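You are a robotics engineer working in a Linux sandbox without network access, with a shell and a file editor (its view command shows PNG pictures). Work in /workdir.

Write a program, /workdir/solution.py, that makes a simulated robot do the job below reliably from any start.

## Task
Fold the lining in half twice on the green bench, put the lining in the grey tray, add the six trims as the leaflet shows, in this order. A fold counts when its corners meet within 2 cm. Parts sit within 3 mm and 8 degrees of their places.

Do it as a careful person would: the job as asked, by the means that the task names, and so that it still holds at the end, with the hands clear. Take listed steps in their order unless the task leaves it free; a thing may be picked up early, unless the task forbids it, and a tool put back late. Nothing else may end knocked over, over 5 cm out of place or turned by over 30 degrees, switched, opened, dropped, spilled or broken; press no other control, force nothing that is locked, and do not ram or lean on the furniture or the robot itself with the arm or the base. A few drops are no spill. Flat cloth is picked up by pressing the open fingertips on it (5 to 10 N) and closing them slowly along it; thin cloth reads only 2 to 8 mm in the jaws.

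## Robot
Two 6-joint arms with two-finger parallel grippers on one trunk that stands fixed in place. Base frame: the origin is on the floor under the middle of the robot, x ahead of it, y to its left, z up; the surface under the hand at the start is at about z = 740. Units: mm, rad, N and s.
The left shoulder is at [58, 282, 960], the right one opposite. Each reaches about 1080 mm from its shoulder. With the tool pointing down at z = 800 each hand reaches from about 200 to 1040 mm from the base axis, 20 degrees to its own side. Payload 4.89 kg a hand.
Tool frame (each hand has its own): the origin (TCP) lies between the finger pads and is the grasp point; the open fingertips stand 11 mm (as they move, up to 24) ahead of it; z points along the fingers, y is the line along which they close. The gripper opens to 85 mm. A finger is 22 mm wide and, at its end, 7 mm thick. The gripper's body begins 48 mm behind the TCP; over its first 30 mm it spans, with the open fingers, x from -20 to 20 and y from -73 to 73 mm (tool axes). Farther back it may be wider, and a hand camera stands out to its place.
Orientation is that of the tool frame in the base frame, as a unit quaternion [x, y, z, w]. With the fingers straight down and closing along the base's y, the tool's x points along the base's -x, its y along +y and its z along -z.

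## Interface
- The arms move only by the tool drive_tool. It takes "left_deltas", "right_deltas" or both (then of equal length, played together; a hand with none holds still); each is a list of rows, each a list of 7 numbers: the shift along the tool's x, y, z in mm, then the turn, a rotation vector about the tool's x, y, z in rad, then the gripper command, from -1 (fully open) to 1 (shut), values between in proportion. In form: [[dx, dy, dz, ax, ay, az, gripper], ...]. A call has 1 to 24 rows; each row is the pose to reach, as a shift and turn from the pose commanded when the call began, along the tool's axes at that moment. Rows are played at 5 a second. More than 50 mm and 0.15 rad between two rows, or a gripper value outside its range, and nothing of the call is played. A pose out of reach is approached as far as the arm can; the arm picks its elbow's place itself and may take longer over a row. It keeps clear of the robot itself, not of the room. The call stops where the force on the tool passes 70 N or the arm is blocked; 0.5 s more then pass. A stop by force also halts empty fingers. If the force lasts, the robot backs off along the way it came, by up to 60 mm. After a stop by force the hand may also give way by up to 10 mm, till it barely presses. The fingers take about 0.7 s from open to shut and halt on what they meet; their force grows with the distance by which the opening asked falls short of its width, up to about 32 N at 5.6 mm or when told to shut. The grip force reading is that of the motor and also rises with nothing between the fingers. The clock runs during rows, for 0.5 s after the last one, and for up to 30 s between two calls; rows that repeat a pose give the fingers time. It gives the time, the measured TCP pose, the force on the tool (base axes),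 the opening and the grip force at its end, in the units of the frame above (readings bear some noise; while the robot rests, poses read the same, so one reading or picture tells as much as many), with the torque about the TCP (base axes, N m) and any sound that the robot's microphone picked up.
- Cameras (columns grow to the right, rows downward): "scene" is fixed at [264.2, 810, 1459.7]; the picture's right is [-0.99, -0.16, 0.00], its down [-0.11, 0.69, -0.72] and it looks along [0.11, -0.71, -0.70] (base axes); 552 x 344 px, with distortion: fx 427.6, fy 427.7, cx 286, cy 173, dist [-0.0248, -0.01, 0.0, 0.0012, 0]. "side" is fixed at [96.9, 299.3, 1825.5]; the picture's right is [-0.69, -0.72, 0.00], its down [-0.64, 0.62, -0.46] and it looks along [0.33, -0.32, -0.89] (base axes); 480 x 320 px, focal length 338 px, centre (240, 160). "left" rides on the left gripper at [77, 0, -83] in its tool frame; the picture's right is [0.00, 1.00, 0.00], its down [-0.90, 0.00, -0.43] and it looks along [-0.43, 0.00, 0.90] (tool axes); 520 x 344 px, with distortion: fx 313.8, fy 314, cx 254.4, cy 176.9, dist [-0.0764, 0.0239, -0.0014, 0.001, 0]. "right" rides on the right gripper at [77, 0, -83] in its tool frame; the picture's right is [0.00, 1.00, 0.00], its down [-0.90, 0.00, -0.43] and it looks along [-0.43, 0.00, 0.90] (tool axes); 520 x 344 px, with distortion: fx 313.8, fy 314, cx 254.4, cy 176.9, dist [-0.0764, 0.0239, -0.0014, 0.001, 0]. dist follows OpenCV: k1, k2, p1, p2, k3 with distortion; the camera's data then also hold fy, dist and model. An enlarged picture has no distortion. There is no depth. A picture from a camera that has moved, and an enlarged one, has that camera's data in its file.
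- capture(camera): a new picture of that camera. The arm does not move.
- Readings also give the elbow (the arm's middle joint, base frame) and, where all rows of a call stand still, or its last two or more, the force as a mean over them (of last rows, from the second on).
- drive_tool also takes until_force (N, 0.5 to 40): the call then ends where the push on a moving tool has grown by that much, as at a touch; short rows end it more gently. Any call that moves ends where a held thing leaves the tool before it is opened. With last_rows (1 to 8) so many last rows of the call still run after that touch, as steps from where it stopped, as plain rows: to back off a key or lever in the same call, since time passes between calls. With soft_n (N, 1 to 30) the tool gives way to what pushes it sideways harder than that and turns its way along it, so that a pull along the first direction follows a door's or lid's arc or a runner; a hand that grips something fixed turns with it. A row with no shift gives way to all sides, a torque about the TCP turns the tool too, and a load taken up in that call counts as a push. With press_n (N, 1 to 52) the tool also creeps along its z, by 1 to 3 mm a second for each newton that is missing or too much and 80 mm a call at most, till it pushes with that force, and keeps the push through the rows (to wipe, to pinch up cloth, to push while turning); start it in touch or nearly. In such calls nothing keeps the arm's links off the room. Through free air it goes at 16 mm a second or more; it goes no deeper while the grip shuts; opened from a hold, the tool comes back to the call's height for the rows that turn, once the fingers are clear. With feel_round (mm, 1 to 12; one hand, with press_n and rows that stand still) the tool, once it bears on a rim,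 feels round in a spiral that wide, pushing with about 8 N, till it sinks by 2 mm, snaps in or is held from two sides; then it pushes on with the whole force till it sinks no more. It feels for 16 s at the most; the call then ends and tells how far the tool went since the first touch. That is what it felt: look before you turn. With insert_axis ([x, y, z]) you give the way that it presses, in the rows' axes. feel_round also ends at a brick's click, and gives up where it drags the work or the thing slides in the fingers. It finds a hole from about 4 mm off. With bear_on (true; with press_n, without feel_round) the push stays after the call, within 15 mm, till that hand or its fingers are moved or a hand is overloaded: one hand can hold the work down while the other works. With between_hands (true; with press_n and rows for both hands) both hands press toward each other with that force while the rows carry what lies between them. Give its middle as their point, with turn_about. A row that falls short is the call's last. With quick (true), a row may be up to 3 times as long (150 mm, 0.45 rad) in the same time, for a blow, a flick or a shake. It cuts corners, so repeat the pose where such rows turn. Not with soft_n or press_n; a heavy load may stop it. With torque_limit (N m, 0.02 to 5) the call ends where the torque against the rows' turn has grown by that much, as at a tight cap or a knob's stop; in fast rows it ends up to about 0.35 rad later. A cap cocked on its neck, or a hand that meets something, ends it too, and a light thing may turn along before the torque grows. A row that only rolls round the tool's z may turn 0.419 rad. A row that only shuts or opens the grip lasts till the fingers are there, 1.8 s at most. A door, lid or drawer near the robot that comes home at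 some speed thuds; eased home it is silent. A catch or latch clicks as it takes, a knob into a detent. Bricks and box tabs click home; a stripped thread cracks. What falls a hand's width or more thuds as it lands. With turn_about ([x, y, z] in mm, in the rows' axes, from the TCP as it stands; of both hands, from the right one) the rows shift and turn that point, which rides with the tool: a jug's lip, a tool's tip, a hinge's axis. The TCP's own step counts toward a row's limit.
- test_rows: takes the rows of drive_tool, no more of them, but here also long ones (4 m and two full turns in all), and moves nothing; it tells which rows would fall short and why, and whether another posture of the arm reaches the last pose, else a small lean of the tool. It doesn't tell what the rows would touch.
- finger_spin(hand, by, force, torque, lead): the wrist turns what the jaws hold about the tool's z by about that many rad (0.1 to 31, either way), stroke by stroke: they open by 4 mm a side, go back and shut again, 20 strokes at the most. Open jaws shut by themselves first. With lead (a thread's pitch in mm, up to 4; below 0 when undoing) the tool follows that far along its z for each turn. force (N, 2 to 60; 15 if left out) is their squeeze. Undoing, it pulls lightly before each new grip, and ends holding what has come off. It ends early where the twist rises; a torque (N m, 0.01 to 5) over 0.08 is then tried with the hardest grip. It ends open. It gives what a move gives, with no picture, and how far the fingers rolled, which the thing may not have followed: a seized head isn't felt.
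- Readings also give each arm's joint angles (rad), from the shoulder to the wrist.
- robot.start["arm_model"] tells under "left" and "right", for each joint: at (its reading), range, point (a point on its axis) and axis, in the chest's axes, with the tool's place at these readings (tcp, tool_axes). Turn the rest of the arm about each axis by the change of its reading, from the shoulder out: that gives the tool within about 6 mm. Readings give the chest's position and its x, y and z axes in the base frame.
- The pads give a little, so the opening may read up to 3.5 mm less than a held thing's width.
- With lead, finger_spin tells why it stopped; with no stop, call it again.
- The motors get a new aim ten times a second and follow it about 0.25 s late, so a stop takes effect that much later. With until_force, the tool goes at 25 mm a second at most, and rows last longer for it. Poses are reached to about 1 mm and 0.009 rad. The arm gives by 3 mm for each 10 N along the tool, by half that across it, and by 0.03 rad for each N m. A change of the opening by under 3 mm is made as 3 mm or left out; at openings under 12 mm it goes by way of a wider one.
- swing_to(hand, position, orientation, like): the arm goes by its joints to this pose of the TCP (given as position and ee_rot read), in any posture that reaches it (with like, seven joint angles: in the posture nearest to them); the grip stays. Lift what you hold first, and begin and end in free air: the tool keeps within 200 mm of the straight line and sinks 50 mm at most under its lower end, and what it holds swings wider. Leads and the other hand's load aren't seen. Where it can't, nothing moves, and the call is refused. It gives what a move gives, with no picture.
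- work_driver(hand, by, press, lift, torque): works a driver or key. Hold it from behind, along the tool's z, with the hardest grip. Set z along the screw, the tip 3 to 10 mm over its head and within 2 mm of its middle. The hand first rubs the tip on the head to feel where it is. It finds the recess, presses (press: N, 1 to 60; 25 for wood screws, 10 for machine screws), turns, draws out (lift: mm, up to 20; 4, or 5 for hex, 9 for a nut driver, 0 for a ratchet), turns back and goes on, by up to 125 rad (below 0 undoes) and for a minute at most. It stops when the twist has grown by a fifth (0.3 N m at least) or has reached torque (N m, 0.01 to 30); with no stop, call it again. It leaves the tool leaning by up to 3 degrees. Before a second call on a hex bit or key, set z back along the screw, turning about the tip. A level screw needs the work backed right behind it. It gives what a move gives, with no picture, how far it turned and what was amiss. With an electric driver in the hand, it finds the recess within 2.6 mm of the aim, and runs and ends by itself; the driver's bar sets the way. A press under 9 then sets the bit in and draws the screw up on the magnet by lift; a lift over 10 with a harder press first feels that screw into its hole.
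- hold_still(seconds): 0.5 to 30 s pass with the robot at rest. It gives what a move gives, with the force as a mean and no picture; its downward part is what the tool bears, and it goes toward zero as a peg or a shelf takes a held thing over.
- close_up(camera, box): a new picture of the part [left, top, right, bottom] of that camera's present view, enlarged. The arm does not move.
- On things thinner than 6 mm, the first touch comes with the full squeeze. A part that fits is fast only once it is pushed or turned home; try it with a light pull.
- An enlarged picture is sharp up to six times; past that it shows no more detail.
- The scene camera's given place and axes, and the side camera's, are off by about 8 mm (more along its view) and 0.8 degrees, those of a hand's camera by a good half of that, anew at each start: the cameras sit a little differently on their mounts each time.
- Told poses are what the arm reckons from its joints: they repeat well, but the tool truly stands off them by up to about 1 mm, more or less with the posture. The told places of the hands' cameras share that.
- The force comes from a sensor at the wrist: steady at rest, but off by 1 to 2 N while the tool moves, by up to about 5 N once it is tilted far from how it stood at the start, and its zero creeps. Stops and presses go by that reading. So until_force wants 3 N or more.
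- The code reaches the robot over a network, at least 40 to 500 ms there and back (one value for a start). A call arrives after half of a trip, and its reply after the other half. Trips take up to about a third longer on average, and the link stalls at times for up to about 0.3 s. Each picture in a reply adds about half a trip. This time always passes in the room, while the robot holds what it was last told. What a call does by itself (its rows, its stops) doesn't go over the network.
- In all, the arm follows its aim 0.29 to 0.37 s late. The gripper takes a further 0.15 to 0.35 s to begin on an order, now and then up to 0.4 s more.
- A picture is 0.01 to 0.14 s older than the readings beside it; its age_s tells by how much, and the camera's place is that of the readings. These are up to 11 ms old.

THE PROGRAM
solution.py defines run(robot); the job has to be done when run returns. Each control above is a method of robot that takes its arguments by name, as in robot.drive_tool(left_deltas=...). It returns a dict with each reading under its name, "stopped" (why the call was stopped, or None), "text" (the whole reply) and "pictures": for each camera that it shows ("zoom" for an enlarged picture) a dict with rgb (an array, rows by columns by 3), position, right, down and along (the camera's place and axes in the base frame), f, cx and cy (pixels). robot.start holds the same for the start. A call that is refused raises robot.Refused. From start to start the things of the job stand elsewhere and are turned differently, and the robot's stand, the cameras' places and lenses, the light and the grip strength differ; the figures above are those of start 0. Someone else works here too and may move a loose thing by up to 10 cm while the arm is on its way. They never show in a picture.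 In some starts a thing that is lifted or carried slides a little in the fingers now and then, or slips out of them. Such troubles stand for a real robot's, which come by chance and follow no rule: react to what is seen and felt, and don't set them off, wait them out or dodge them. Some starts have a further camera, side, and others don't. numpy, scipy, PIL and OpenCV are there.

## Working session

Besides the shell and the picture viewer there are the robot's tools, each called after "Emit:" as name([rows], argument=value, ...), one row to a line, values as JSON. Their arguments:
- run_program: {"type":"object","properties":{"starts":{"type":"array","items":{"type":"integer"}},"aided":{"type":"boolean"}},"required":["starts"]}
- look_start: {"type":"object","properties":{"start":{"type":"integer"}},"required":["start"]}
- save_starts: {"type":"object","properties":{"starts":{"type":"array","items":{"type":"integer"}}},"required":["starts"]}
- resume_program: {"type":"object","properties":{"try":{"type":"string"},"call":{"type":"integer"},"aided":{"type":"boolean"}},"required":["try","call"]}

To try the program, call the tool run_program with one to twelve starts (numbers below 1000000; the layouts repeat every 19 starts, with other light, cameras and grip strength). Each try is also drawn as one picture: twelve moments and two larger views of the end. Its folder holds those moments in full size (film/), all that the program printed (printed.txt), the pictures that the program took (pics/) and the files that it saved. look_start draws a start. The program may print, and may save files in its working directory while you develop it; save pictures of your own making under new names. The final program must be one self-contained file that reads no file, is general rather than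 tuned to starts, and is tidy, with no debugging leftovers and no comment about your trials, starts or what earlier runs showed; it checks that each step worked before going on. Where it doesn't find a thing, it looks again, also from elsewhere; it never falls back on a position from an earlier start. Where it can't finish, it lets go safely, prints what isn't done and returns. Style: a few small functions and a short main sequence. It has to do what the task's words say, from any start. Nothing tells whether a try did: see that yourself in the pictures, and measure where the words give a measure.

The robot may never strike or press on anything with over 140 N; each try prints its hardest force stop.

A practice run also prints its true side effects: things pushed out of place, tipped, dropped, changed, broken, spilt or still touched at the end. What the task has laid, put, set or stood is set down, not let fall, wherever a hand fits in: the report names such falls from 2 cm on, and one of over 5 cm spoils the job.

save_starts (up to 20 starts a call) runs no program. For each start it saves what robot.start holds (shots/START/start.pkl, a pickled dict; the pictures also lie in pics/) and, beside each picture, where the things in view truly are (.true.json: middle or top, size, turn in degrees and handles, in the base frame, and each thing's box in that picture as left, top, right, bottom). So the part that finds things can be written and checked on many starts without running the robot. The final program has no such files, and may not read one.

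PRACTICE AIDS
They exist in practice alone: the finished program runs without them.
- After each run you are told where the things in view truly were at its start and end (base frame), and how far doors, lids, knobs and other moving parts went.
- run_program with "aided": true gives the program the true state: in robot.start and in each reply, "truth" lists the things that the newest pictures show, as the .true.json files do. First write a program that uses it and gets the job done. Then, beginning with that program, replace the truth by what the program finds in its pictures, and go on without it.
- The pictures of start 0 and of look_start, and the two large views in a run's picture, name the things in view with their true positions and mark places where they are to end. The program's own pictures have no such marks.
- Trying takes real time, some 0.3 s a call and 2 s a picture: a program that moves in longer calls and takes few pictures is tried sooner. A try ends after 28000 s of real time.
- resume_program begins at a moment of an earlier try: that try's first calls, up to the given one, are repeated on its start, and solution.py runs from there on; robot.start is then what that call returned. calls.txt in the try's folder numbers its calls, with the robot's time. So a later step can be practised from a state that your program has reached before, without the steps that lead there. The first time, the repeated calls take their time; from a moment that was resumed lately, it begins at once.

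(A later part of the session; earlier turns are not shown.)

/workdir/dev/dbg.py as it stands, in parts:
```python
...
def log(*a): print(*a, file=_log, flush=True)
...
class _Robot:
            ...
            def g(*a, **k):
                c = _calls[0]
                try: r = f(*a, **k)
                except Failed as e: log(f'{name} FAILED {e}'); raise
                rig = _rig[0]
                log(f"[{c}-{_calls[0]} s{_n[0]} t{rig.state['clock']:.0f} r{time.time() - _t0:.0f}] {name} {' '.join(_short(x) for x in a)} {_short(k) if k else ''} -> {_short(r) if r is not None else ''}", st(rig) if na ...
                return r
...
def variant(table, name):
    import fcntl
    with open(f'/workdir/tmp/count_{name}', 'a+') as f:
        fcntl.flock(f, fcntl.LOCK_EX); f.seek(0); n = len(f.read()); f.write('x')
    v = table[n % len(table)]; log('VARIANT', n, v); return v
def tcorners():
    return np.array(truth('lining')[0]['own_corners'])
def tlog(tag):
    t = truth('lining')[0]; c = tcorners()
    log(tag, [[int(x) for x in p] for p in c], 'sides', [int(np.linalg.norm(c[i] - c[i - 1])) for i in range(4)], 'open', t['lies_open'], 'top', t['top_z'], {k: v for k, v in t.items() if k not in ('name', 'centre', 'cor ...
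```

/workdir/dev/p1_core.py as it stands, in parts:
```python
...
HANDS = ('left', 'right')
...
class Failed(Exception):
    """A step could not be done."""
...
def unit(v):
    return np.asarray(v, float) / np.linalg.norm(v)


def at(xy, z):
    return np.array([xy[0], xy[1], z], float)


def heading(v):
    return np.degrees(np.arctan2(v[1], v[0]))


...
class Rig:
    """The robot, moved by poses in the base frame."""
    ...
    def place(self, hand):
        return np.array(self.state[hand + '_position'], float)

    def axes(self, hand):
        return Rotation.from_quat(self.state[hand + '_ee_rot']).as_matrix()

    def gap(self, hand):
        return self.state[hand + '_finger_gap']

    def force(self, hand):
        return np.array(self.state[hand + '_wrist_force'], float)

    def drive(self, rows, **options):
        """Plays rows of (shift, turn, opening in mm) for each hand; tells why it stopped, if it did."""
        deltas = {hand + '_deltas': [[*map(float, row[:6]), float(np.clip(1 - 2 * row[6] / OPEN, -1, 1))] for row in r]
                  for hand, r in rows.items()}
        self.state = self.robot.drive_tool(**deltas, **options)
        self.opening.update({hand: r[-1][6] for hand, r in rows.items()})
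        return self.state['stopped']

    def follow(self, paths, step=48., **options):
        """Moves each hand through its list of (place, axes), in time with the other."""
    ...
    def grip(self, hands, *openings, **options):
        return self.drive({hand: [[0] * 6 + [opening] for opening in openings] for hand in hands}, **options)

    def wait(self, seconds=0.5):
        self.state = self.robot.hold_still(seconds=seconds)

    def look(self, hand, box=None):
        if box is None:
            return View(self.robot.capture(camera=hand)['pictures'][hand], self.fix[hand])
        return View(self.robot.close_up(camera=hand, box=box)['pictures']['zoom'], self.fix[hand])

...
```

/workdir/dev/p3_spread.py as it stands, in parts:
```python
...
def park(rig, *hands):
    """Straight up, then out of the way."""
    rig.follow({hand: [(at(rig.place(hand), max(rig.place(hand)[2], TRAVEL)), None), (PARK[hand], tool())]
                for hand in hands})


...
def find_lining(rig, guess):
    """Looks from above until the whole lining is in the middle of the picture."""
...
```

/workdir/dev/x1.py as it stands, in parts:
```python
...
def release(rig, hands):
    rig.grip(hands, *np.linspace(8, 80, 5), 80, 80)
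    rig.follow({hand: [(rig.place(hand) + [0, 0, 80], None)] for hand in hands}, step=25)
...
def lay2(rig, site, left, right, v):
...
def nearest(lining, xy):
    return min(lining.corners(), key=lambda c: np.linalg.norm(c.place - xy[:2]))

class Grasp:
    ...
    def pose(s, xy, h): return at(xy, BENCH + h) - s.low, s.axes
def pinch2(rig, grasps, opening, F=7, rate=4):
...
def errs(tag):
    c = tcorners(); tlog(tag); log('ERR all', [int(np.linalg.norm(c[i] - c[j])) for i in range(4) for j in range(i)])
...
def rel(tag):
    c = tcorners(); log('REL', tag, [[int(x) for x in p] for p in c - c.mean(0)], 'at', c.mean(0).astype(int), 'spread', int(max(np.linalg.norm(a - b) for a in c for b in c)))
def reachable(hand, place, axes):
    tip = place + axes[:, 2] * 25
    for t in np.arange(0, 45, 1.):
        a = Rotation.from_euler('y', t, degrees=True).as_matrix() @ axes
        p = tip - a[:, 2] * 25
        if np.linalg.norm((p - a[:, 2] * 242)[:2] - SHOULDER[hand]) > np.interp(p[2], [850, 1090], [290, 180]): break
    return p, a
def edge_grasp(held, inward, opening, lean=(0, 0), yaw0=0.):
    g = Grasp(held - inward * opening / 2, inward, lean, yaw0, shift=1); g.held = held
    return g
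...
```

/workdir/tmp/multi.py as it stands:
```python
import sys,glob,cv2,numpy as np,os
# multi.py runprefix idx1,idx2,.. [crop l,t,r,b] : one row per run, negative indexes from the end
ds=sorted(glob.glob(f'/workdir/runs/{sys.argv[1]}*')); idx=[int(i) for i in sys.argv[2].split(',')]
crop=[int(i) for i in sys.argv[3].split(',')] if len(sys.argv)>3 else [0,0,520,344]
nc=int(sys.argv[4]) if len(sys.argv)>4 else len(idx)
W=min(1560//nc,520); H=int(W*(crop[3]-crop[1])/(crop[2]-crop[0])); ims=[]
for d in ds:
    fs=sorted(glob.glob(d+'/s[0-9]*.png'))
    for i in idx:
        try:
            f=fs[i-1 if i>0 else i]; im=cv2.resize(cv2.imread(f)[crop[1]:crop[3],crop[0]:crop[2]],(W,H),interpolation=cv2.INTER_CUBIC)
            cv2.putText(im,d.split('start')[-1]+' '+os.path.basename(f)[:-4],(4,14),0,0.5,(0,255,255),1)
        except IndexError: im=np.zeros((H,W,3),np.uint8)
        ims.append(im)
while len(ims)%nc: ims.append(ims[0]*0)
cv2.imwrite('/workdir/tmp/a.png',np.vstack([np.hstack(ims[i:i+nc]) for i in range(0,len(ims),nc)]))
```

Emit:
run_program(starts=[0,19,38,57,76,95,114,133,152,171,190,209], aided=true)

```text
start 0: the program ran to its end; ended at 166 s after 63 calls; force stops 0; side effects: none; picture: runs/019_start0/film.png
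truly, at the start (base frame, mm): lining middle [407.0, -355.0, 753.0], its own corners [[380.0, -401.0, 741.0], [317.0, -346.0, 741.0], [361.0, -203.0, 741.0], [522.0, -417.0, 741.0]], 38% lying open; green bench top [620.0, 125.0, 740.0], turned 90.0 degrees; grey tray top [360.0, 170.0, 746.0], turned -90.0 degrees; small webbing roll middle [540.0, 433.0, 761.0], turned -9.0 degrees; small thread cone middle [466.0, 446.0, 788.0], turned -84.0 degrees; zip tape roll middle [418.0, 368.0, 764.0], turned -84.0 degrees; wound bobbin middle [406.0, 421.0, 755.0], turned 35.0 degrees; wound bobbin middle [357.0, 361.0, 755.0], turned -50.0 degrees; strap buckle middle [247.0, 392.0, 755.0], turned 75.0 degrees; tray leaflet middle [690.0, -10.0, 873.0], turned -90.0 degrees; grey tray middle [420.0, 170.0, 774.0], turned -90.0 degrees; trims board middle [400.0, 401.0, 747.0], turned -84.0 degrees; roll of pouch cloth middle [854.0, -400.0, 782.0], turned -180.0 degrees
truly, at the end (base frame, mm): lining middle [459.0, -168.0, 747.0], its own corners [[325.0, -142.0, 742.0], [382.0, -106.0, 741.0], [456.0, -207.0, 742.0], [414.0, -92.0, 741.0]], 32% lying open; green bench top [620.0, 125.0, 740.0], turned 90.0 degrees; grey tray top [360.0, 170.0, 746.0], turned -90.0 degrees; small webbing roll middle [540.0, 433.0, 761.0], turned -9.0 degrees; small thread cone middle [466.0, 446.0, 788.0], turned -84.0 degrees; zip tape roll middle [418.0, 368.0, 764.0], turned -84.0 degrees; wound bobbin middle [406.0, 421.0, 755.0], turned 35.0 degrees; wound bobbin middle [357.0, 361.0, 755.0], turned -50.0 degrees; strap buckle middle [247.0, 392.0, 755.0], turned 75.0 degrees; trims board middle [400.0, 401.0, 747.0], turned -84.0 degrees; grey tray middle [420.0, 170.0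, 774.0], turned -90.0 degrees; tray leaflet middle [690.0, -10.0, 873.0], turned -90.0 degrees

start 19: the program ran to its end; ended at 165 s after 62 calls; force stops 0; side effects: none; picture: runs/019_start19/film.png
truly, at the start (base frame, mm): lining middle [407.0, -355.0, 753.0], its own corners [[380.0, -401.0, 741.0], [317.0, -346.0, 741.0], [362.0, -203.0, 741.0], [522.0, -416.0, 741.0]], 38% lying open; green bench top [620.0, 125.0, 740.0], turned 90.0 degrees; grey tray top [360.0, 170.0, 746.0], turned -90.0 degrees; small webbing roll middle [540.0, 433.0, 761.0], turned -9.0 degrees; small thread cone middle [465.0, 446.0, 788.0], turned -84.0 degrees; zip tape roll middle [418.0, 368.0, 764.0], turned -84.0 degrees; wound bobbin middle [406.0, 421.0, 755.0], turned 35.0 degrees; wound bobbin middle [357.0, 361.0, 755.0], turned -50.0 degrees; strap buckle middle [247.0, 392.0, 755.0], turned 75.0 degrees; tray leaflet middle [690.0, -10.0, 873.0], turned -90.0 degrees; trims board middle [399.0, 401.0, 747.0], turned -84.0 degrees; grey tray middle [420.0, 170.0, 774.0], turned -90.0 degrees; roll of pouch cloth middle [854.0, -400.0, 782.0], turned -180.0 degrees
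truly, at the end (base frame, mm): lining middle [410.0, -172.0, 744.0], its own corners [[318.0, -234.0, 741.0], [319.0, -227.0, 741.0], [378.0, -249.0, 741.0], [384.0, -276.0, 760.0]], 30% lying open; green bench top [620.0, 125.0, 740.0], turned 90.0 degrees; grey tray top [360.0, 170.0, 746.0], turned -90.0 degrees; small webbing roll middle [540.0, 433.0, 761.0], turned -9.0 degrees; small thread cone middle [465.0, 446.0, 788.0], turned -84.0 degrees; zip tape roll middle [418.0, 368.0, 764.0], turned -84.0 degrees; wound bobbin middle [406.0, 421.0, 755.0], turned 35.0 degrees; wound bobbin middle [357.0, 361.0, 755.0], turned -50.0 degrees; strap buckle middle [247.0, 392.0, 755.0], turned 75.0 degrees; trims board middle [399.0, 401.0, 747.0], turned -84.0 degrees; grey tray middle [420.0, 170.0, 774.0], turned -90.0 degrees; tray leaflet middle [690.0, -10.0, 873.0], turned -90.0 degrees

start 38: the program ran to its end; ended at 148 s after 62 calls; force stops 0; side effects: none; picture: runs/019_start38/film.png
truly, at the start (base frame, mm): lining middle [407.0, -355.0, 753.0], its own corners [[380.0, -401.0, 741.0], [317.0, -346.0, 741.0], [361.0, -203.0, 741.0], [522.0, -417.0, 741.0]], 38% lying open; green bench top [620.0, 125.0, 740.0], turned 90.0 degrees; grey tray top [360.0, 170.0, 746.0], turned -90.0 degrees; small webbing roll middle [540.0, 433.0, 761.0], turned -9.0 degrees; small thread cone middle [466.0, 446.0, 788.0], turned -84.0 degrees; zip tape roll middle [418.0, 368.0, 764.0], turned -84.0 degrees; wound bobbin middle [406.0, 421.0, 755.0], turned 35.0 degrees; wound bobbin middle [357.0, 361.0, 755.0], turned -50.0 degrees; strap buckle middle [247.0, 392.0, 755.0], turned 75.0 degrees; grey tray middle [420.0,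 170.0, 774.0], turned -90.0 degrees; tray leaflet middle [690.0, -10.0, 873.0], turned -90.0 degrees; trims board middle [400.0, 401.0, 747.0], turned -84.0 degrees
truly, at the end (base frame, mm): lining middle [399.0, -169.0, 744.0], its own corners [[317.0, -113.0, 741.0], [322.0, -93.0, 744.0], [327.0, -91.0, 743.0], [325.0, -101.0, 741.0]], 27% lying open; green bench top [620.0, 125.0, 740.0], turned 90.0 degrees; grey tray top [360.0, 170.0, 746.0], turned -90.0 degrees; small webbing roll middle [540.0, 433.0, 761.0], turned -9.0 degrees; small thread cone middle [466.0, 446.0, 788.0], turned -84.0 degrees; zip tape roll middle [418.0, 368.0, 764.0], turned -84.0 degrees; wound bobbin middle [406.0, 421.0, 755.0], turned 35.0 degrees; wound bobbin middle [357.0, 361.0, 755.0], turned -50.0 degrees; strap buckle middle [247.0, 392.0, 755.0], turned 75.0 degrees; tray leaflet middle [690.0, -10.0, 873.0], turned -90.0 degrees

start 57: the program ran to its end; ended at 148 s after 62 calls; force stops 0; side effects: none; picture: runs/019_start57/film.png
truly, at the start (base frame, mm): lining middle [407.0, -355.0, 753.0], its own corners [[380.0, -401.0, 741.0], [317.0, -346.0, 741.0], [361.0, -203.0, 741.0], [522.0, -417.0, 741.0]], 38% lying open; green bench top [620.0, 125.0, 740.0], turned 90.0 degrees; grey tray top [360.0, 170.0, 746.0], turned -90.0 degrees; small webbing roll middle [540.0, 433.0, 761.0], turned -9.0 degrees; small thread cone middle [466.0, 446.0, 788.0], turned -84.0 degrees; zip tape roll middle [418.0, 368.0, 764.0], turned -84.0 degrees; wound bobbin middle [406.0, 421.0, 755.0], turned 35.0 degrees; wound bobbin middle [357.0, 361.0, 755.0], turned -50.0 degrees; strap buckle middle [247.0, 392.0, 755.0], turned 75.0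 degrees; grey tray middle [420.0, 170.0, 774.0], turned -90.0 degrees; tray leaflet middle [690.0, -10.0, 873.0], turned -90.0 degrees; trims board middle [400.0, 401.0, 747.0], turned -84.0 degrees; roll of pouch cloth middle [854.0, -400.0, 782.0], turned -180.0 degrees
truly, at the end (base frame, mm): lining middle [421.0, -171.0, 745.0], its own corners [[325.0, -234.0, 741.0], [332.0, -228.0, 741.0], [399.0, -225.0, 741.0], [417.0, -282.0, 743.0]], 30% lying open; green bench top [620.0, 125.0, 740.0], turned 90.0 degrees; grey tray top [360.0, 170.0, 746.0], turned -90.0 degrees; small webbing roll middle [540.0, 433.0, 761.0], turned -9.0 degrees; small thread cone middle [466.0, 446.0, 788.0], turned -84.0 degrees; zip tape roll middle [418.0, 368.0, 764.0], turned -84.0 degrees; wound bobbin middle [406.0, 421.0, 755.0], turned 35.0 degrees; wound bobbin middle [357.0, 361.0, 755.0], turned -50.0 degrees; strap buckle middle [247.0, 392.0, 755.0], turned 75.0 degrees; trims board middle [400.0, 401.0, 747.0], turned -84.0 degrees; grey tray middle [420.0, 170.0, 774.0], turned -90.0 degrees; tray leaflet middle [690.0, -10.0, 873.0], turned -90.0 degrees

start 76: the program ran to its end; ended at 151 s after 62 calls; force stops 0; side effects: none; picture: runs/019_start76/film.png
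truly, at the start (base frame, mm): lining middle [407.0, -355.0, 753.0], its own corners [[380.0, -401.0, 741.0], [317.0, -346.0, 741.0], [361.0, -203.0, 741.0], [522.0, -417.0, 741.0]], 38% lying open; green bench top [620.0, 125.0, 740.0], turned 90.0 degrees; grey tray top [360.0, 170.0, 746.0], turned -90.0 degrees; small webbing roll middle [540.0, 433.0, 761.0], turned -9.0 degrees; small thread cone middle [466.0, 446.0, 788.0], turned -84.0 degrees; zip tape roll middle [418.0, 368.0, 764.0], turned -84.0 degrees; wound bobbin middle [406.0, 421.0, 755.0], turned 35.0 degrees; wound bobbin middle [357.0, 361.0, 755.0], turned -50.0 degrees; strap buckle middle [247.0, 392.0, 755.0], turned 75.0 degrees; tray leaflet middle [690.0, -10.0, 873.0], turned -90.0 degrees; grey tray middle [420.0, 170.0, 774.0], turned -90.0 degrees; trims board middle [400.0, 401.0, 747.0], turned -84.0 degrees; roll of pouch cloth middle [854.0, -400.0, 782.0], turned -180.0 degrees
truly, at the end (base frame, mm): lining middle [416.0, -155.0, 747.0], its own corners [[335.0, -91.0, 741.0], [330.0, -83.0, 741.0], [381.0, -93.0, 740.0], [384.0, -100.0, 741.0]], 27% lying open; green bench top [620.0, 125.0, 740.0], turned 90.0 degrees; grey tray top [360.0, 170.0, 746.0], turned -90.0 degrees; small webbing roll middle [540.0, 433.0, 761.0], turned -9.0 degrees; small thread cone middle [466.0, 446.0, 788.0], turned -84.0 degrees; zip tape roll middle [418.0, 368.0, 764.0], turned -84.0 degrees; wound bobbin middle [406.0, 421.0, 755.0], turned 35.0 degrees; wound bobbin middle [357.0, 361.0, 755.0], turned -50.0 degrees; strap buckle middle [247.0, 392.0, 755.0], turned 75.0 degrees; tray leaflet middle [690.0, -10.0, 873.0], turned -90.0 degrees; grey tray middle [420.0, 170.0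, 774.0], turned -90.0 degrees

start 95: the program ran to its end; ended at 142 s after 47 calls; force stops 0; side effects: none; picture: runs/019_start95/film.png
truly, at the start (base frame, mm): lining middle [407.0, -355.0, 753.0], its own corners [[380.0, -401.0, 741.0], [317.0, -346.0, 741.0], [361.0, -203.0, 741.0], [522.0, -417.0, 741.0]], 38% lying open; green bench top [620.0, 125.0, 740.0], turned 90.0 degrees; grey tray top [360.0, 170.0, 746.0], turned -90.0 degrees; small webbing roll middle [540.0, 433.0, 761.0], turned -9.0 degrees; small thread cone middle [466.0, 446.0, 788.0], turned -84.0 degrees; zip tape roll middle [418.0, 368.0, 764.0], turned -84.0 degrees; wound bobbin middle [406.0, 421.0, 755.0], turned 35.0 degrees; wound bobbin middle [357.0, 361.0, 755.0], turned -50.0 degrees; strap buckle middle [247.0, 392.0, 755.0], turned 75.0 degrees; tray leaflet middle [690.0, -10.0, 873.0], turned -90.0 degrees; grey tray middle [420.0, 170.0, 774.0], turned -90.0 degrees; trims board middle [400.0, 401.0, 747.0], turned -84.0 degrees
truly, at the end (base frame, mm): lining middle [433.0, -170.0, 742.0], its own corners [[336.0, -308.0, 741.0], [373.0, -15.0, 744.0], [377.0, -11.0, 743.0], [356.0, -318.0, 741.0]], 49% lying open; green bench top [620.0, 125.0, 740.0], turned 90.0 degrees; grey tray top [360.0, 170.0, 746.0], turned -90.0 degrees; small webbing roll middle [540.0, 433.0, 761.0], turned -9.0 degrees; small thread cone middle [466.0, 446.0, 788.0], turned -84.0 degrees; zip tape roll middle [418.0, 368.0, 764.0], turned -84.0 degrees; wound bobbin middle [406.0, 421.0, 755.0], turned 35.0 degrees; wound bobbin middle [357.0, 361.0, 755.0], turned -50.0 degrees; strap buckle middle [247.0, 392.0, 755.0], turned 75.0 degrees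; tray leaflet middle [690.0, -10.0, 873.0], turned -90.0 degrees; grey tray middle [420.0, 170.0, 774.0], turned -90.0 degrees; roll of pouch cloth middle [854.0, -400.0, 782.0], turned -180.0 degrees

start 114: the program ran to its end; ended at 178 s after 63 calls; force stops 0; side effects: none; picture: runs/019_start114/film.png
truly, at the start (base frame, mm): lining middle [407.0, -355.0, 753.0], its own corners [[380.0, -401.0, 741.0], [317.0, -346.0, 741.0], [361.0, -203.0, 741.0], [522.0, -417.0, 741.0]], 38% lying open; green bench top [620.0, 125.0, 740.0], turned 90.0 degrees; grey tray top [360.0, 170.0, 746.0], turned -90.0 degrees; small webbing roll middle [540.0, 433.0, 761.0], turned -9.0 degrees; small thread cone middle [466.0, 446.0, 788.0], turned -84.0 degrees; zip tape roll middle [418.0, 368.0, 764.0], turned -84.0 degrees; wound bobbin middle [406.0, 421.0, 755.0], turned 35.0 degrees; wound bobbin middle [357.0, 361.0, 755.0], turned -50.0 degrees; strap buckle middle [247.0, 392.0, 755.0], turned 75.0 degrees; tray leaflet middle [690.0, -10.0, 873.0], turned -90.0 degrees; grey tray middle [420.0, 170.0, 774.0], turned -90.0 degrees; trims board middle [400.0, 401.0, 747.0], turned -84.0 degrees; roll of pouch cloth middle [854.0, -400.0, 782.0], turned -180.0 degrees
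truly, at the end (base frame, mm): lining middle [410.0, -151.0, 746.0], its own corners [[319.0, -101.0, 744.0], [339.0, -72.0, 750.0], [345.0, -78.0, 742.0], [355.0, -72.0, 741.0]], 27% lying open; green bench top [620.0, 125.0, 740.0], turned 90.0 degrees; grey tray top [360.0, 170.0, 746.0], turned -90.0 degrees; small webbing roll middle [540.0, 433.0, 761.0], turned -9.0 degrees; small thread cone middle [466.0, 446.0, 788.0], turned -84.0 degrees; zip tape roll middle [418.0, 368.0, 764.0], turned -84.0 degrees; wound bobbin middle [406.0, 421.0, 755.0], turned 35.0 degrees; wound bobbin middle [357.0, 361.0, 755.0], turned -50.0 degrees; strap buckle middle [247.0, 392.0, 755.0], turned 75.0 degrees; trims board middle [400.0, 401.0, 747.0], turned -84.0 degrees; grey tray middle [420.0, 170.0, 774.0], turned -90.0 degrees; tray leaflet middle [690.0, -10.0, 873.0], turned -90.0 degrees

start 133: the program ran to its end; ended at 161 s after 64 calls; force stops 0; side effects: none; picture: runs/019_start133/film.png
truly, at the start (base frame, mm): lining middle [407.0, -355.0, 753.0], its own corners [[380.0, -401.0, 741.0], [317.0, -346.0, 741.0], [361.0, -203.0, 741.0], [522.0, -417.0, 741.0]], 38% lying open; green bench top [620.0, 125.0, 740.0], turned 90.0 degrees; grey tray top [360.0, 170.0, 746.0], turned -90.0 degrees; small webbing roll middle [540.0, 433.0, 761.0], turned -9.0 degrees; small thread cone middle [466.0, 446.0, 788.0], turned -84.0 degrees; zip tape roll middle [418.0, 368.0, 764.0], turned -84.0 degrees; wound bobbin middle [406.0, 421.0, 755.0], turned 35.0 degrees; wound bobbin middle [357.0, 361.0, 755.0], turned -50.0 degrees; strap buckle middle [247.0, 392.0, 755.0], turned 75.0 degrees; tray leaflet middle [690.0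, -10.0, 873.0], turned -90.0 degrees; grey tray middle [420.0, 170.0, 774.0], turned -90.0 degrees; trims board middle [400.0, 401.0, 747.0], turned -84.0 degrees
truly, at the end (base frame, mm): lining middle [471.0, -128.0, 750.0], its own corners [[299.0, -97.0, 741.0], [408.0, -43.0, 741.0], [450.0, -161.0, 761.0], [531.0, -33.0, 749.0]], 33% lying open; green bench top [620.0, 125.0, 740.0], turned 90.0 degrees; grey tray top [360.0, 170.0, 746.0], turned -90.0 degrees; small webbing roll middle [540.0, 433.0, 761.0], turned -9.0 degrees; small thread cone middle [466.0, 446.0, 788.0], turned -84.0 degrees; zip tape roll middle [418.0, 368.0, 764.0], turned -84.0 degrees; wound bobbin middle [406.0, 421.0, 755.0], turned 35.0 degrees; wound bobbin middle [357.0, 361.0, 755.0], turned -50.0 degrees; strap buckle middle [247.0, 392.0, 755.0], turned 75.0 degrees; trims board middle [400.0, 401.0, 747.0], turned -84.0 degrees; grey tray middle [420.0, 170.0, 774.0], turned -90.0 degrees; tray leaflet middle [690.0, -10.0, 873.0], turned -90.0 degrees

start 152: the program ran to its end; ended at 147 s after 62 calls; force stops 0; side effects: none; picture: runs/019_start152/film.png
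truly, at the start (base frame, mm): lining middle [407.0, -355.0, 753.0], its own corners [[380.0, -401.0, 741.0], [317.0, -346.0, 741.0], [361.0, -203.0, 741.0], [522.0, -417.0, 741.0]], 38% lying open; green bench top [620.0, 125.0, 740.0], turned 90.0 degrees; grey tray top [360.0, 170.0, 746.0], turned -90.0 degrees; small webbing roll middle [540.0, 433.0, 761.0], turned -9.0 degrees; small thread cone middle [466.0, 446.0, 788.0], turned -84.0 degrees; zip tape roll middle [418.0, 368.0, 764.0], turned -84.0 degrees; wound bobbin middle [406.0, 421.0, 755.0], turned 35.0 degrees; wound bobbin middle [357.0, 361.0, 755.0], turned -50.0 degrees; strap buckle middle [247.0, 392.0, 755.0], turned 75.0 degrees; tray leaflet middle [690.0, -10.0, 873.0], turned -90.0 degrees; trims board middle [400.0, 401.0, 747.0], turned -84.0 degrees; grey tray middle [420.0, 170.0, 774.0], turned -90.0 degrees
truly, at the end (base frame, mm): lining middle [413.0, -179.0, 744.0], its own corners [[330.0, -247.0, 742.0], [331.0, -243.0, 741.0], [367.0, -273.0, 741.0], [381.0, -282.0, 746.0]], 29% lying open; green bench top [620.0, 125.0, 740.0], turned 90.0 degrees; grey tray top [360.0, 170.0, 746.0], turned -90.0 degrees; small webbing roll middle [540.0, 433.0, 761.0], turned -9.0 degrees; small thread cone middle [466.0, 446.0, 788.0], turned -84.0 degrees; zip tape roll middle [418.0, 368.0, 764.0], turned -84.0 degrees; wound bobbin middle [406.0, 421.0, 755.0], turned 35.0 degrees; wound bobbin middle [357.0, 361.0, 755.0], turned -50.0 degrees; strap buckle middle [247.0, 392.0, 755.0], turned 75.0 degrees; trims board middle [400.0, 401.0, 747.0], turned -84.0 degrees; grey tray middle [420.0, 170.0, 774.0], turned -90.0 degrees; tray leaflet middle [690.0, -10.0, 873.0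], turned -90.0 degrees

start 171: the program ran to its end; ended at 152 s after 63 calls; force stops 0; side effects: none; picture: runs/019_start171/film.png
truly, at the start (base frame, mm): lining middle [407.0, -355.0, 753.0], its own corners [[380.0, -401.0, 741.0], [317.0, -346.0, 741.0], [361.0, -203.0, 741.0], [522.0, -417.0, 741.0]], 38% lying open; green bench top [620.0, 125.0, 740.0], turned 90.0 degrees; grey tray top [360.0, 170.0, 746.0], turned -90.0 degrees; small webbing roll middle [540.0, 433.0, 761.0], turned -9.0 degrees; small thread cone middle [466.0, 446.0, 788.0], turned -84.0 degrees; zip tape roll middle [418.0, 368.0, 764.0], turned -84.0 degrees; wound bobbin middle [406.0, 421.0, 755.0], turned 35.0 degrees; wound bobbin middle [357.0, 361.0, 755.0], turned -50.0 degrees; strap buckle middle [247.0, 392.0, 755.0], turned 75.0 degrees; tray leaflet middle [690.0, -10.0, 873.0], turned -90.0 degrees; trims board middle [400.0, 401.0, 747.0], turned -84.0 degrees; grey tray middle [420.0, 170.0, 774.0], turned -90.0 degrees
truly, at the end (base frame, mm): lining middle [380.0, -139.0, 745.0], its own corners [[300.0, -67.0, 741.0], [312.0, -64.0, 753.0], [319.0, -67.0, 749.0], [326.0, -53.0, 741.0]], 27% lying open; green bench top [620.0, 125.0, 740.0], turned 90.0 degrees; grey tray top [360.0, 170.0, 746.0], turned -90.0 degrees; small webbing roll middle [540.0, 433.0, 761.0], turned -9.0 degrees; small thread cone middle [466.0, 446.0, 788.0], turned -84.0 degrees; zip tape roll middle [418.0, 368.0, 764.0], turned -84.0 degrees; wound bobbin middle [406.0, 421.0, 755.0], turned 35.0 degrees; wound bobbin middle [357.0, 361.0, 755.0], turned -50.0 degrees; strap buckle middle [247.0, 392.0, 755.0], turned 75.0 degrees; trims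 board middle [400.0, 401.0, 747.0], turned -84.0 degrees; grey tray middle [420.0, 170.0, 774.0], turned -90.0 degrees; tray leaflet middle [690.0, -10.0, 873.0], turned -90.0 degrees

start 190: the program ran to its end; ended at 163 s after 63 calls; force stops 0; side effects: none; picture: runs/019_start190/film.png
truly, at the start (base frame, mm): lining middle [407.0, -355.0, 753.0], its own corners [[380.0, -401.0, 741.0], [317.0, -346.0, 741.0], [362.0, -203.0, 741.0], [522.0, -416.0, 741.0]], 38% lying open; green bench top [620.0, 125.0, 740.0], turned 90.0 degrees; grey tray top [360.0, 170.0, 746.0], turned -90.0 degrees; small webbing roll middle [540.0, 433.0, 761.0], turned -9.0 degrees; small thread cone middle [465.0, 446.0, 788.0], turned -84.0 degrees; zip tape roll middle [418.0, 368.0, 764.0], turned -84.0 degrees; wound bobbin middle [406.0, 421.0, 755.0], turned 35.0 degrees; wound bobbin middle [357.0, 361.0, 755.0], turned -50.0 degrees; strap buckle middle [247.0, 392.0, 755.0], turned 75.0 degrees; roll of pouch cloth middle [854.0, -400.0, 782.0], turned -180.0 degrees; grey tray middle [420.0, 170.0, 774.0], turned -90.0 degrees; tray leaflet middle [690.0, -10.0, 873.0], turned -90.0 degrees; trims board middle [399.0, 401.0, 747.0], turned -84.0 degrees; roll of pouch cloth middle [969.0, -410.0, 790.0], turned -180.0 degrees
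truly, at the end (base frame, mm): lining middle [437.0, -136.0, 749.0], its own corners [[304.0, -92.0, 744.0], [369.0, -63.0, 742.0], [461.0, -169.0, 746.0], [427.0, -65.0, 744.0]], 32% lying open; green bench top [620.0, 125.0, 740.0], turned 90.0 degrees; grey tray top [360.0, 170.0, 746.0], turned -90.0 degrees; small webbing roll middle [540.0, 433.0, 761.0], turned -9.0 degrees; small thread cone middle [465.0, 446.0, 788.0], turned -84.0 degrees; zip tape roll middle [418.0, 368.0, 764.0], turned -84.0 degrees; wound bobbin middle [406.0, 421.0, 755.0], turned 35.0 degrees; wound bobbin middle [357.0, 361.0, 755.0], turned -50.0 degrees; strap buckle middle [247.0, 392.0, 755.0], turned 75.0 degrees; trims board middle [399.0, 401.0, 747.0], turned -84.0 degrees; grey tray middle [420.0, 170.0, 774.0], turned -90.0 degrees; tray leaflet middle [690.0, -10.0, 873.0], turned -90.0 degrees

start 209: the program ran to its end; ended at 171 s after 63 calls; force stops 0; side effects: none; picture: runs/019_start209/film.png
truly, at the start (base frame, mm): lining middle [407.0, -355.0, 753.0], its own corners [[380.0, -401.0, 741.0], [317.0, -346.0, 741.0], [361.0, -203.0, 741.0], [522.0, -417.0, 741.0]], 38% lying open; green bench top [620.0, 125.0, 740.0], turned 90.0 degrees; grey tray top [360.0, 170.0, 746.0], turned -90.0 degrees; small webbing roll middle [540.0, 433.0, 761.0], turned -9.0 degrees; small thread cone middle [466.0, 446.0, 788.0], turned -84.0 degrees; zip tape roll middle [418.0, 368.0, 764.0], turned -84.0 degrees; wound bobbin middle [406.0, 421.0, 755.0], turned 35.0 degrees; wound bobbin middle [357.0, 361.0, 755.0], turned -50.0 degrees; strap buckle middle [247.0, 392.0, 755.0], turned 75.0 degrees; tray leaflet middle [690.0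, -10.0, 873.0], turned -90.0 degrees; grey tray middle [420.0, 170.0, 774.0], turned -90.0 degrees; trims board middle [400.0, 401.0, 747.0], turned -84.0 degrees; roll of pouch cloth middle [854.0, -400.0, 782.0], turned -180.0 degrees
truly, at the end (base frame, mm): lining middle [411.0, -148.0, 745.0], its own corners [[328.0, -90.0, 741.0], [350.0, -64.0, 756.0], [352.0, -67.0, 741.0], [349.0, -72.0, 741.0]], 26% lying open; green bench top [620.0, 125.0, 740.0], turned 90.0 degrees; grey tray top [360.0, 170.0, 746.0], turned -90.0 degrees; small webbing roll middle [540.0, 433.0, 761.0], turned -9.0 degrees; small thread cone middle [466.0, 446.0, 788.0], turned -84.0 degrees; zip tape roll middle [418.0, 368.0, 764.0], turned -84.0 degrees; wound bobbin middle [406.0, 421.0, 755.0], turned 35.0 degrees; wound bobbin middle [357.0, 361.0, 755.0], turned -50.0 degrees; strap buckle middle [247.0, 392.0, 755.0], turned 75.0 degrees; trims board middle [400.0, 401.0, 747.0], turned -84.0 degrees; grey tray middle [420.0, 170.0, 774.0], turned -90.0 degrees; tray leaflet middle [690.0, -10.0, 873.0], turned -90.0 degrees
```

```bash
cd /workdir; tmp/lg 019 'REL|HALF \[|HANG \[|pinch2.*g[0-9.]+/[0-9.]+$' 230 | sed -E "s/'//g; s/sides.*//; s/pinch -> (True|False) l.*\] (g[^ ]*) r.*\] (g.*)/\1 \2 \3/" | grep -v '^.24-28'; python3 tmp/multi.py 019 4,5,-3,-1 0,0,520,344 8
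```

```text
== 019_start0
VARIANT 4 {S: 1, D: 58, ins: 12}
REL F1 bottom-top [9. 7.] [4. 3.]
[41-45 s3 t129 r202] True g3.2/10.0 g11.9/30.5
HANG [[338, -44, 751], [317, -33, 1015], [351, -31, 960], [423, -68, 741]] 
HALF [[329, -97, 742], [313, -297, 830], [353, -277, 776], [427, -107, 742]] 
REL FOLD2 [[-69, -5, 0], [-12, 30, 0], [61, -70, 0], [19, 44, 0]] at [ 394 -136 741] spread 146
== 019_start114
VARIANT 2 {S: 1, D: 44, ins: 8}
REL F1 bottom-top [8. 6.] [5. 3.]
[41-45 s3 t134 r225] True g3.3/4.1 g3.7/13.3
HANG [[340, -45, 751], [318, -24, 1036], [320, -33, 1028], [359, -41, 743]] 
HALF [[321, -96, 743], [314, -289, 853], [317, -298, 844], [359, -70, 741]] 
REL FOLD2 [[-20, -20, 0], [0, 8, 5], [5, 2, -2], [15, 8, -3]] at [339 -80 744] spread 46
== 019_start133
VARIANT 1 {S: 1, D: 36, ins: 15}
REL F1 bottom-top [10. 8.] [2. 4.]
[41-45 s3 t122 r183] True g10.4/21.2 g11.9/21.7
HANG [[307, -23, 753], [318, -16, 1060], [424, -40, 909], [430, -12, 741]] 
HALF [[301, -77, 741], [316, -280, 875], [422, -233, 741], [520, -39, 752]] 
REL FOLD2 [[-123, -13, -7], [-14, 40, -7], [28, -77, 13], [109, 50, 1]] at [422 -83 748] spread 240
== 019_start152
VARIANT 10 {S: 0, e: 19, way: 1, trail: 40, h1: 12}
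REL F1 bottom-top [6. 7.] [2. 4.]
[41-45 s3 t118 r196] True g2.7/15.9 g2.1/35.5
REL HANG [[-26, -14, 7], [-24, 19, 8], [4, 27, -6], [45, -32, -8]] at [ 355 -324 749] spread 88
REL DOWN [[-21, 13, 0], [-21, 18, -1], [14, -11, -1], [29, -20, 3]] at [ 352 -261 742] spread 64
REL FOLD2 [[-22, 14, 0], [-21, 18, -1], [14, -11, -1], [28, -20, 3]] at [ 352 -261 742] spread 63
== 019_start171
VARIANT 3 {S: 1, D: 44, ins: 15}
REL F1 bottom-top [10. 6.] [4. 4.]
[41-45 s3 t117 r188] True g11.6/31.6 g3.5/31.9
HANG [[296, -51, 751], [317, -26, 1037], [321, -35, 1032], [316, -47, 743]] 
HALF [[298, -79, 741], [318, -290, 853], [321, -299, 848], [320, -65, 742]] 
REL FOLD2 [[-14, -4, -5], [-2, -1, 7], [4, -4, 3], [11, 9, -5]] at [314 -62 746] spread 29
== 019_start19
VARIANT 6 {S: 0, e: 14, way: 1, trail: 35, h1: 22}
REL F1 bottom-top [12. 8.] [6. 4.]
[41-45 s3 t133 r211] True g3.1/9.9 g1.7/37.2
REL HANG [[-32, -12, 8], [-28, 8, 8], [21, 37, -8], [40, -32, -8]] at [ 354 -316 749] spread 81
REL DOWN [[-32, 11, -4], [-30, 19, -4], [28, -1, -4], [34, -30, 13]] at [ 349 -246 745] spread 83
REL FOLD2 [[-31, 12, -4], [-30, 19, -4], [28, -2, -4], [34, -29, 14]] at [ 349 -246 745] spread 83
== 019_start190
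VARIANT 0 {S: 1, D: 36, ins: 8}
REL F1 bottom-top [8. 6.] [4. 3.]
[41-45 s3 t126 r209] True g4.0/13.3 g2.0/38.2
HANG [[315, -27, 754], [315, -19, 1039], [413, 26, 959], [420, -35, 741]] 
HALF [[306, -72, 743], [313, -284, 854], [398, -219, 780], [416, -75, 742]] 
REL FOLD2 [[-86, 5, 0], [-21, 34, -2], [70, -71, 2], [36, 32, 0]] at [390 -97 744] spread 174
== 019_start209
VARIANT 5 {S: 1, D: 40, ins: 12}
REL F1 bottom-top [11. 7.] [8. 4.]
[41-45 s3 t134 r224] True g2.9/4.5 g3.2/8.3
HANG [[328, -43, 756], [333, -32, 1063], [324, -31, 1032], [346, -37, 746]] 
HALF [[327, -84, 741], [333, -297, 876], [321, -295, 847], [347, -68, 741]] 
REL FOLD2 [[-16, -16, -3], [5, 9, 11], [7, 6, -3], [4, 1, -3]] at [344 -73 744] spread 37
== 019_start38
VARIANT 11 {S: 0, e: 10, way: -1, trail: 20, h1: 30}
REL F1 bottom-top [11. 5.] [3. 3.]
[41-45 s3 t124 r209] True g3.3/21.3 g3.3/6.6
REL HANG [[-7, -9, 4], [-3, 13, 3], [9, 7, -4], [2, -11, -4]] at [325 -50 759] spread 26
 !call 51 drive_tool [] stopped=None ["right hand out of reach, approached as far as the arm can: row 15 (row 15: the arm would meet the robots body; short by 13.0 mm and 0.017 rad)", "right hand out of reach, approached as far a
REL DOWN [[-6, -12, -1], [0, 5, 2], [4, 7, 0], [2, -1, -1]] at [322 -98 742] spread 22
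 !call 56 drive_tool [] stopped=None [left hand out of reach, approached as far as the arm can: row 3 (row 3: joint 3 at its end (1 is at the shoulder); short by 21.0 mm and 0.0 rad)]
 !call 58 drive_tool [] stopped=None [left hand out of reach, approached as far as the arm can: row 1 (row 1: joint 3 at its end (1 is at the shoulder); short by 23.0 mm and 0.0 rad)]
 !call 59 drive_tool [] stopped=None [right hand out of reach, approached as far as the arm can: row 2 (row 2: the arm would meet the other arm; short by 11.0 mm and 0.035 rad), right hand out of reach, approached as far as the
REL FOLD2 [[-5, -13, -1], [0, 6, 1], [4, 8, 0], [2, -1, -1]] at [322 -99 742] spread 24
== 019_start57
VARIANT 7 {S: 0, e: 14, way: 1, trail: 0, h1: 30}
REL F1 bottom-top [9. 6.] [4. 4.]
[41-45 s3 t119 r189] True g3.9/7.4 g2.0/29.5
REL HANG [[-38, -28, 8], [-32, -3, 7], [34, 45, -7], [37, -14, -8]] at [ 366 -304 749] spread 104
REL DOWN [[-43, 8, 0], [-36, 14, 0], [30, 17, 0], [48, -39, 1]] at [ 368 -242 741] spread 103
REL FOLD2 [[-43, 8, 0], [-36, 14, 0], [30, 17, 0], [48, -39, 1]] at [ 368 -242 741] spread 103
== 019_start76
VARIANT 9 {S: 0, e: 14, way: -1, trail: 30, h1: 22}
REL F1 bottom-top [11. 9.] [4. 4.]
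[41-45 s3 t125 r194] True g2.7/22.7 g2.0/23.0
REL HANG [[-19, 9, 5], [-22, 33, 7], [19, -17, -6], [23, -25, -6]] at [355 -69 747] spread 76
 !call 51 drive_tool [] stopped=None ["right hand out of reach, approached as far as the arm can: row 13 (row 13: the arm would meet the robots body; short by 8.0 mm and 0.017 rad)", "right hand out of reach, approached as far as
REL DOWN [[-22, 0, 0], [-26, 11, 0], [23, -2, 0], [26, -8, 0]] at [357 -91 740] spread 56
 !call 56 drive_tool [] stopped=None [left hand out of reach, approached as far as the arm can: row 2 (row 2: joint 3 at its end (1 is at the shoulder); short by 23.0 mm and 0.0 rad)]
 !call 58 drive_tool [] stopped=None [left hand out of reach, approached as far as the arm can: row 1 (row 1: joint 3 at its end (1 is at the shoulder); short by 29.0 mm and 0.0 rad)]
 !call 59 drive_tool [] stopped=None [right hand out of reach, approached as far as the arm can: row 2 (row 2: the arm would meet the other arm; short by 16.0 mm and 0.07 rad), right hand out of reach, approached as far as the 
REL FOLD2 [[-22, 0, 0], [-27, 8, 0], [23, -1, 0], [26, -8, 0]] at [357 -91 740] spread 56
== 019_start95
VARIANT 8 {S: 0, e: 14, way: -1, trail: 0, h1: 12}
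REL F1 bottom-top [10. 7.] [7. 2.]
 !call 44 drive_tool [(press_n, 7)] stopped=stopped in row 10 (left hand): the held thing left the tool; the commanded []
[41-45 s3 t130 r198] False g0.0/30.2 g1.6/37.2
```

View /workdir/tmp/a.png

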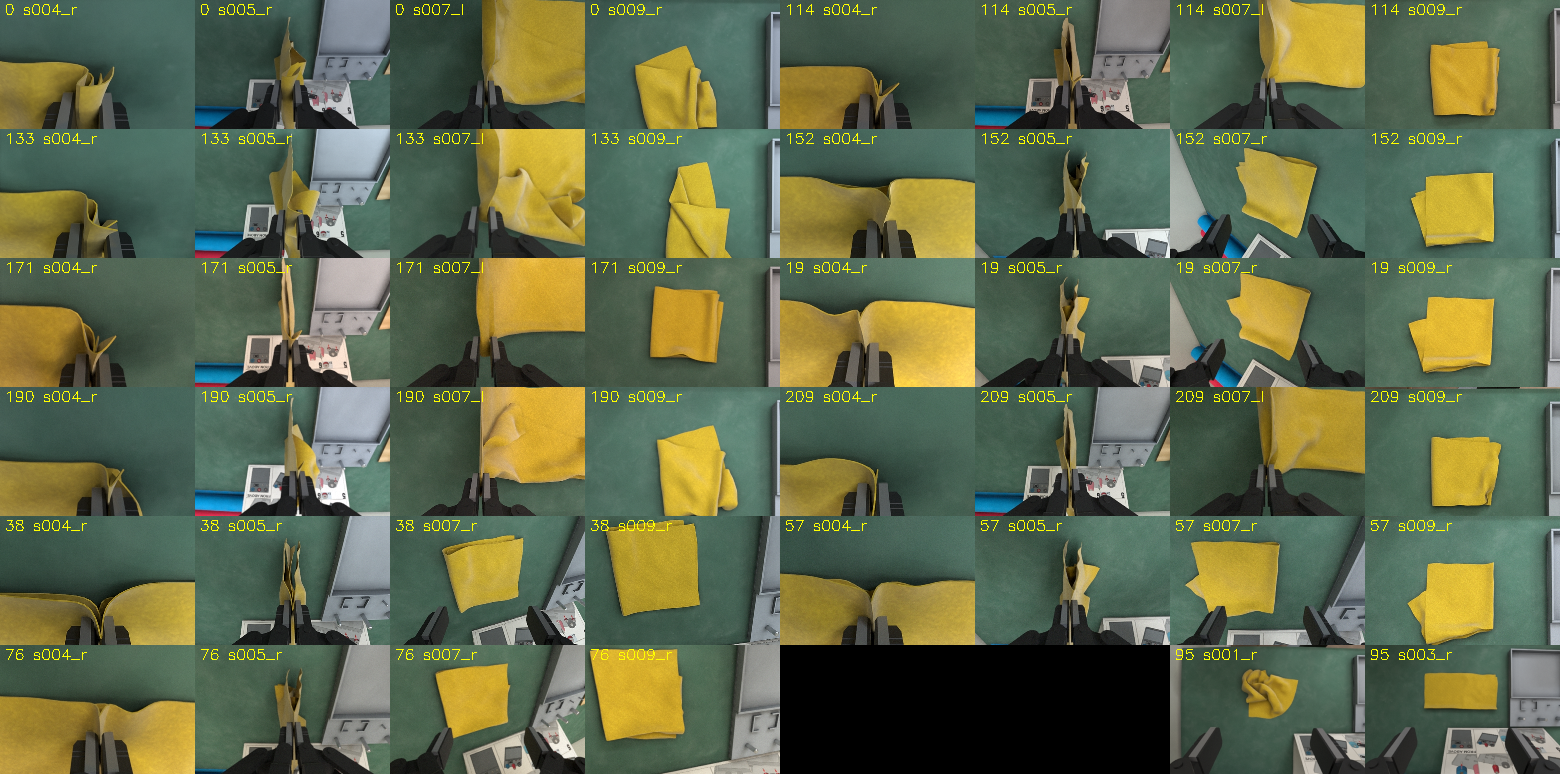

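```bash
cd /workdir
cat >> dev/x1.py <<'E'
def rot2(v, deg):
    c, s = np.cos(np.radians(deg)), np.sin(np.radians(deg)); return np.array([c * v[0] - s * v[1], s * v[0] + c * v[1]])
def turned(g, deg):
    import copy; n = copy.copy(g); R = Rotation.from_euler('z', deg, degrees=True).as_matrix(); n.axes, n.low = R @ g.axes, R @ g.low; return n
def to_strip(rig, site, direct, crease):
    L = find_lining(rig, np.array([420., -340.]))
    c = tcorners(); a, b = nearest(L, c[2]), nearest(L, c[3]); a.place, b.place = c[2][:2], c[3][:2]
    lay2(rig, site, a, b, dict(D=36, opening=42))
    find_lining(rig, site)
    c = tcorners()[:, :2]; G = {}
    if direct:
        way = unit(c[2] - c[1] + c[3] - c[0])
        G = {'left': Grasp((c[2] + c[3]) / 2 - way * 13, c[2] - c[3]), 'right': Grasp((c[0] + c[1]) / 2 + way * 13, c[1] - c[0])}
    else:
        across = unit(c[1] - c[0])
        for h, n, f, s in (('left', c[1], c[2], -1), ('right', c[0], c[3], 1)):
            d = unit(f - n); G[h] = Grasp(n + d * 155 + across * s * 13, d, yaw0=60 * s)
    rig.follow({h: [g.pose(g.xy, 300)] for h, g in G.items()})
    if not pinch2(rig, G, 42): release(rig, HANDS); raise Failed('pinch')
    half = (G['left'].xy - G['right'].xy) / 2; mid = G['right'].xy + half; turn = -heading(half)
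    S = {'left': 1, 'right': -1}
    P = lambda h, m, z, k=1: reachable(h, *turned(G[h], turn * k).pose(m + S[h] * rot2(half, turn * k), z))
    start = crease - [0, 180]
    rig.follow({h: [P(h, mid, 155, 0)] + [P(h, mid + (start - mid) * k, 155, k) for k in (.2, .4, .6, .8, 1)] for h in G}, step=15)
    rig.wait(1.5)
    rig.follow({h: [P(h, start + [0, 9], 130), P(h, crease - [0, 45], 30), P(h, crease, 12)] for h in G}, step=15)
    release(rig, HANDS)
    L = find_lining(rig, crease - [0, 60]); errs('FOLD1')
    return L
def tilt(g, deg):
    R = Rotation.from_rotvec(np.radians(deg) * np.array([-g.close[1], g.close[0], 0])).as_matrix(); g.axes, g.low = R @ g.axes, R @ g.low; return g
E
cat > dev/e15.py <<'E'

TABLE = [dict(direct=d, D=D, tilt=t, hs=hs, F=F) for d, D, t, hs, F in
  [(0, 40, 0, 5, 7), (0, 40, -1.5, 9, 7), (0, 44, 0, 13, 10), (0, 44, -1.5, 7, 10), (1, 40, 0, 5, 7), (1, 40, -1.5, 9, 7), (1, 36, 0, 13, 10), (1, 36, -1.5, 7, 10)]]
def run(robot):
    v = variant(TABLE, 'e15')
    rig = Rig(robot); park(rig, *HANDS)
    site = np.array([425., -164.])
    L = to_strip(rig, site, v['direct'], np.array([400., -50.]))
    c = tcorners()[:, :2]; o = c[np.argsort(c[:, 0])]; near, far = o[:2].mean(0), o[2:].mean(0)
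    d = unit(near - far); side = np.array([d[1], -d[0]]); D = v['D']; op = D + 6 + abs((o[2] - o[3]) @ d) / 2
    corner = far + side * abs((o[2] - o[3]) @ side) / 2
    G = {'right': tilt(edge_grasp(corner + d * D + side * 13, d, op, yaw0=90), v['tilt']), 'left': edge_grasp(corner + d * D + side * 146, d, op, side * 28, yaw0=90)}
    rig.follow({h: [g.pose(g.xy, 300)] for h, g in G.items()})
    rig.opening.update({hand: op for hand in G})
    rig.follow({hand: [g.pose(g.xy, 130), g.pose(g.xy, 8)] for hand, g in G.items()})
    rig.grip(G, *[op] * 6, press_n=v['F']); log('REL press', op, rig.place('right'), rig.state['right_ft_torque'], rig.force('right'))
    ops = [*np.linspace(op, 0, 12)[1:], 0, 0, 0]; lag = [op] + ops[:-1]
    rig.drive({h: [[*(g.axes.T @ at(g.close, 0)) * (op - l) / 2, 0, 0, 0, o] for o, l in zip(ops, lag)] for h, g in G.items()}, press_n=v['F'])
    rig.grip(G, 0, 0); log('REL gaps', rig.gap('left'), rig.gap('right'))
    span = np.linalg.norm(near - far)
    P = lambda h, u, z: reachable(h, *G[h].pose(G[h].held + d * (u - D), z))
    rig.follow({h: [P(h, D + 5, 45)] for h in G}, step=12)
    rig.look('right', [100, 70, 420, 282]); tlog('UP')
    rig.follow({h: [P(h, 120, 85), P(h, 200, 75), P(h, span - 70, 35), P(h, span - D + 4, 12)] for h in G}, step=12)
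    rig.look('right', [100, 70, 420, 282]); rel('DOWN')
    ops = [15, 30, 45, 60, 60, 60]; lag = [0] + ops[:-1]
    rig.drive({h: [[*(rig.axes(h).T @ at(d, 0)) * l * .35, 0, 0, 0, o] for o, l in zip(ops, lag)] for h in G})
    rig.look('right', [100, 70, 420, 282]); rel('OPEN')
    u = span - D + 25
    rig.follow({h: [P(h, u, v['hs'] - 5), P(h, u + 60, v['hs'] - 5)] for h in G}, step=6)
    rig.look('right', [100, 70, 420, 282]); rel('SWEPT')
    rig.follow({h: [(rig.place(h) + [0, 0, 80], None), (rig.place(h) + [100, 0, 200], None)] for h in G}, step=25)
    L = find_lining(rig, site - [80, 0]); rel('FOLD2')
    rig.look('right', [150, 20, 370, 200])
E
dev/mk x1 e15
```

```text
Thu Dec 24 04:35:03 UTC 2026
```

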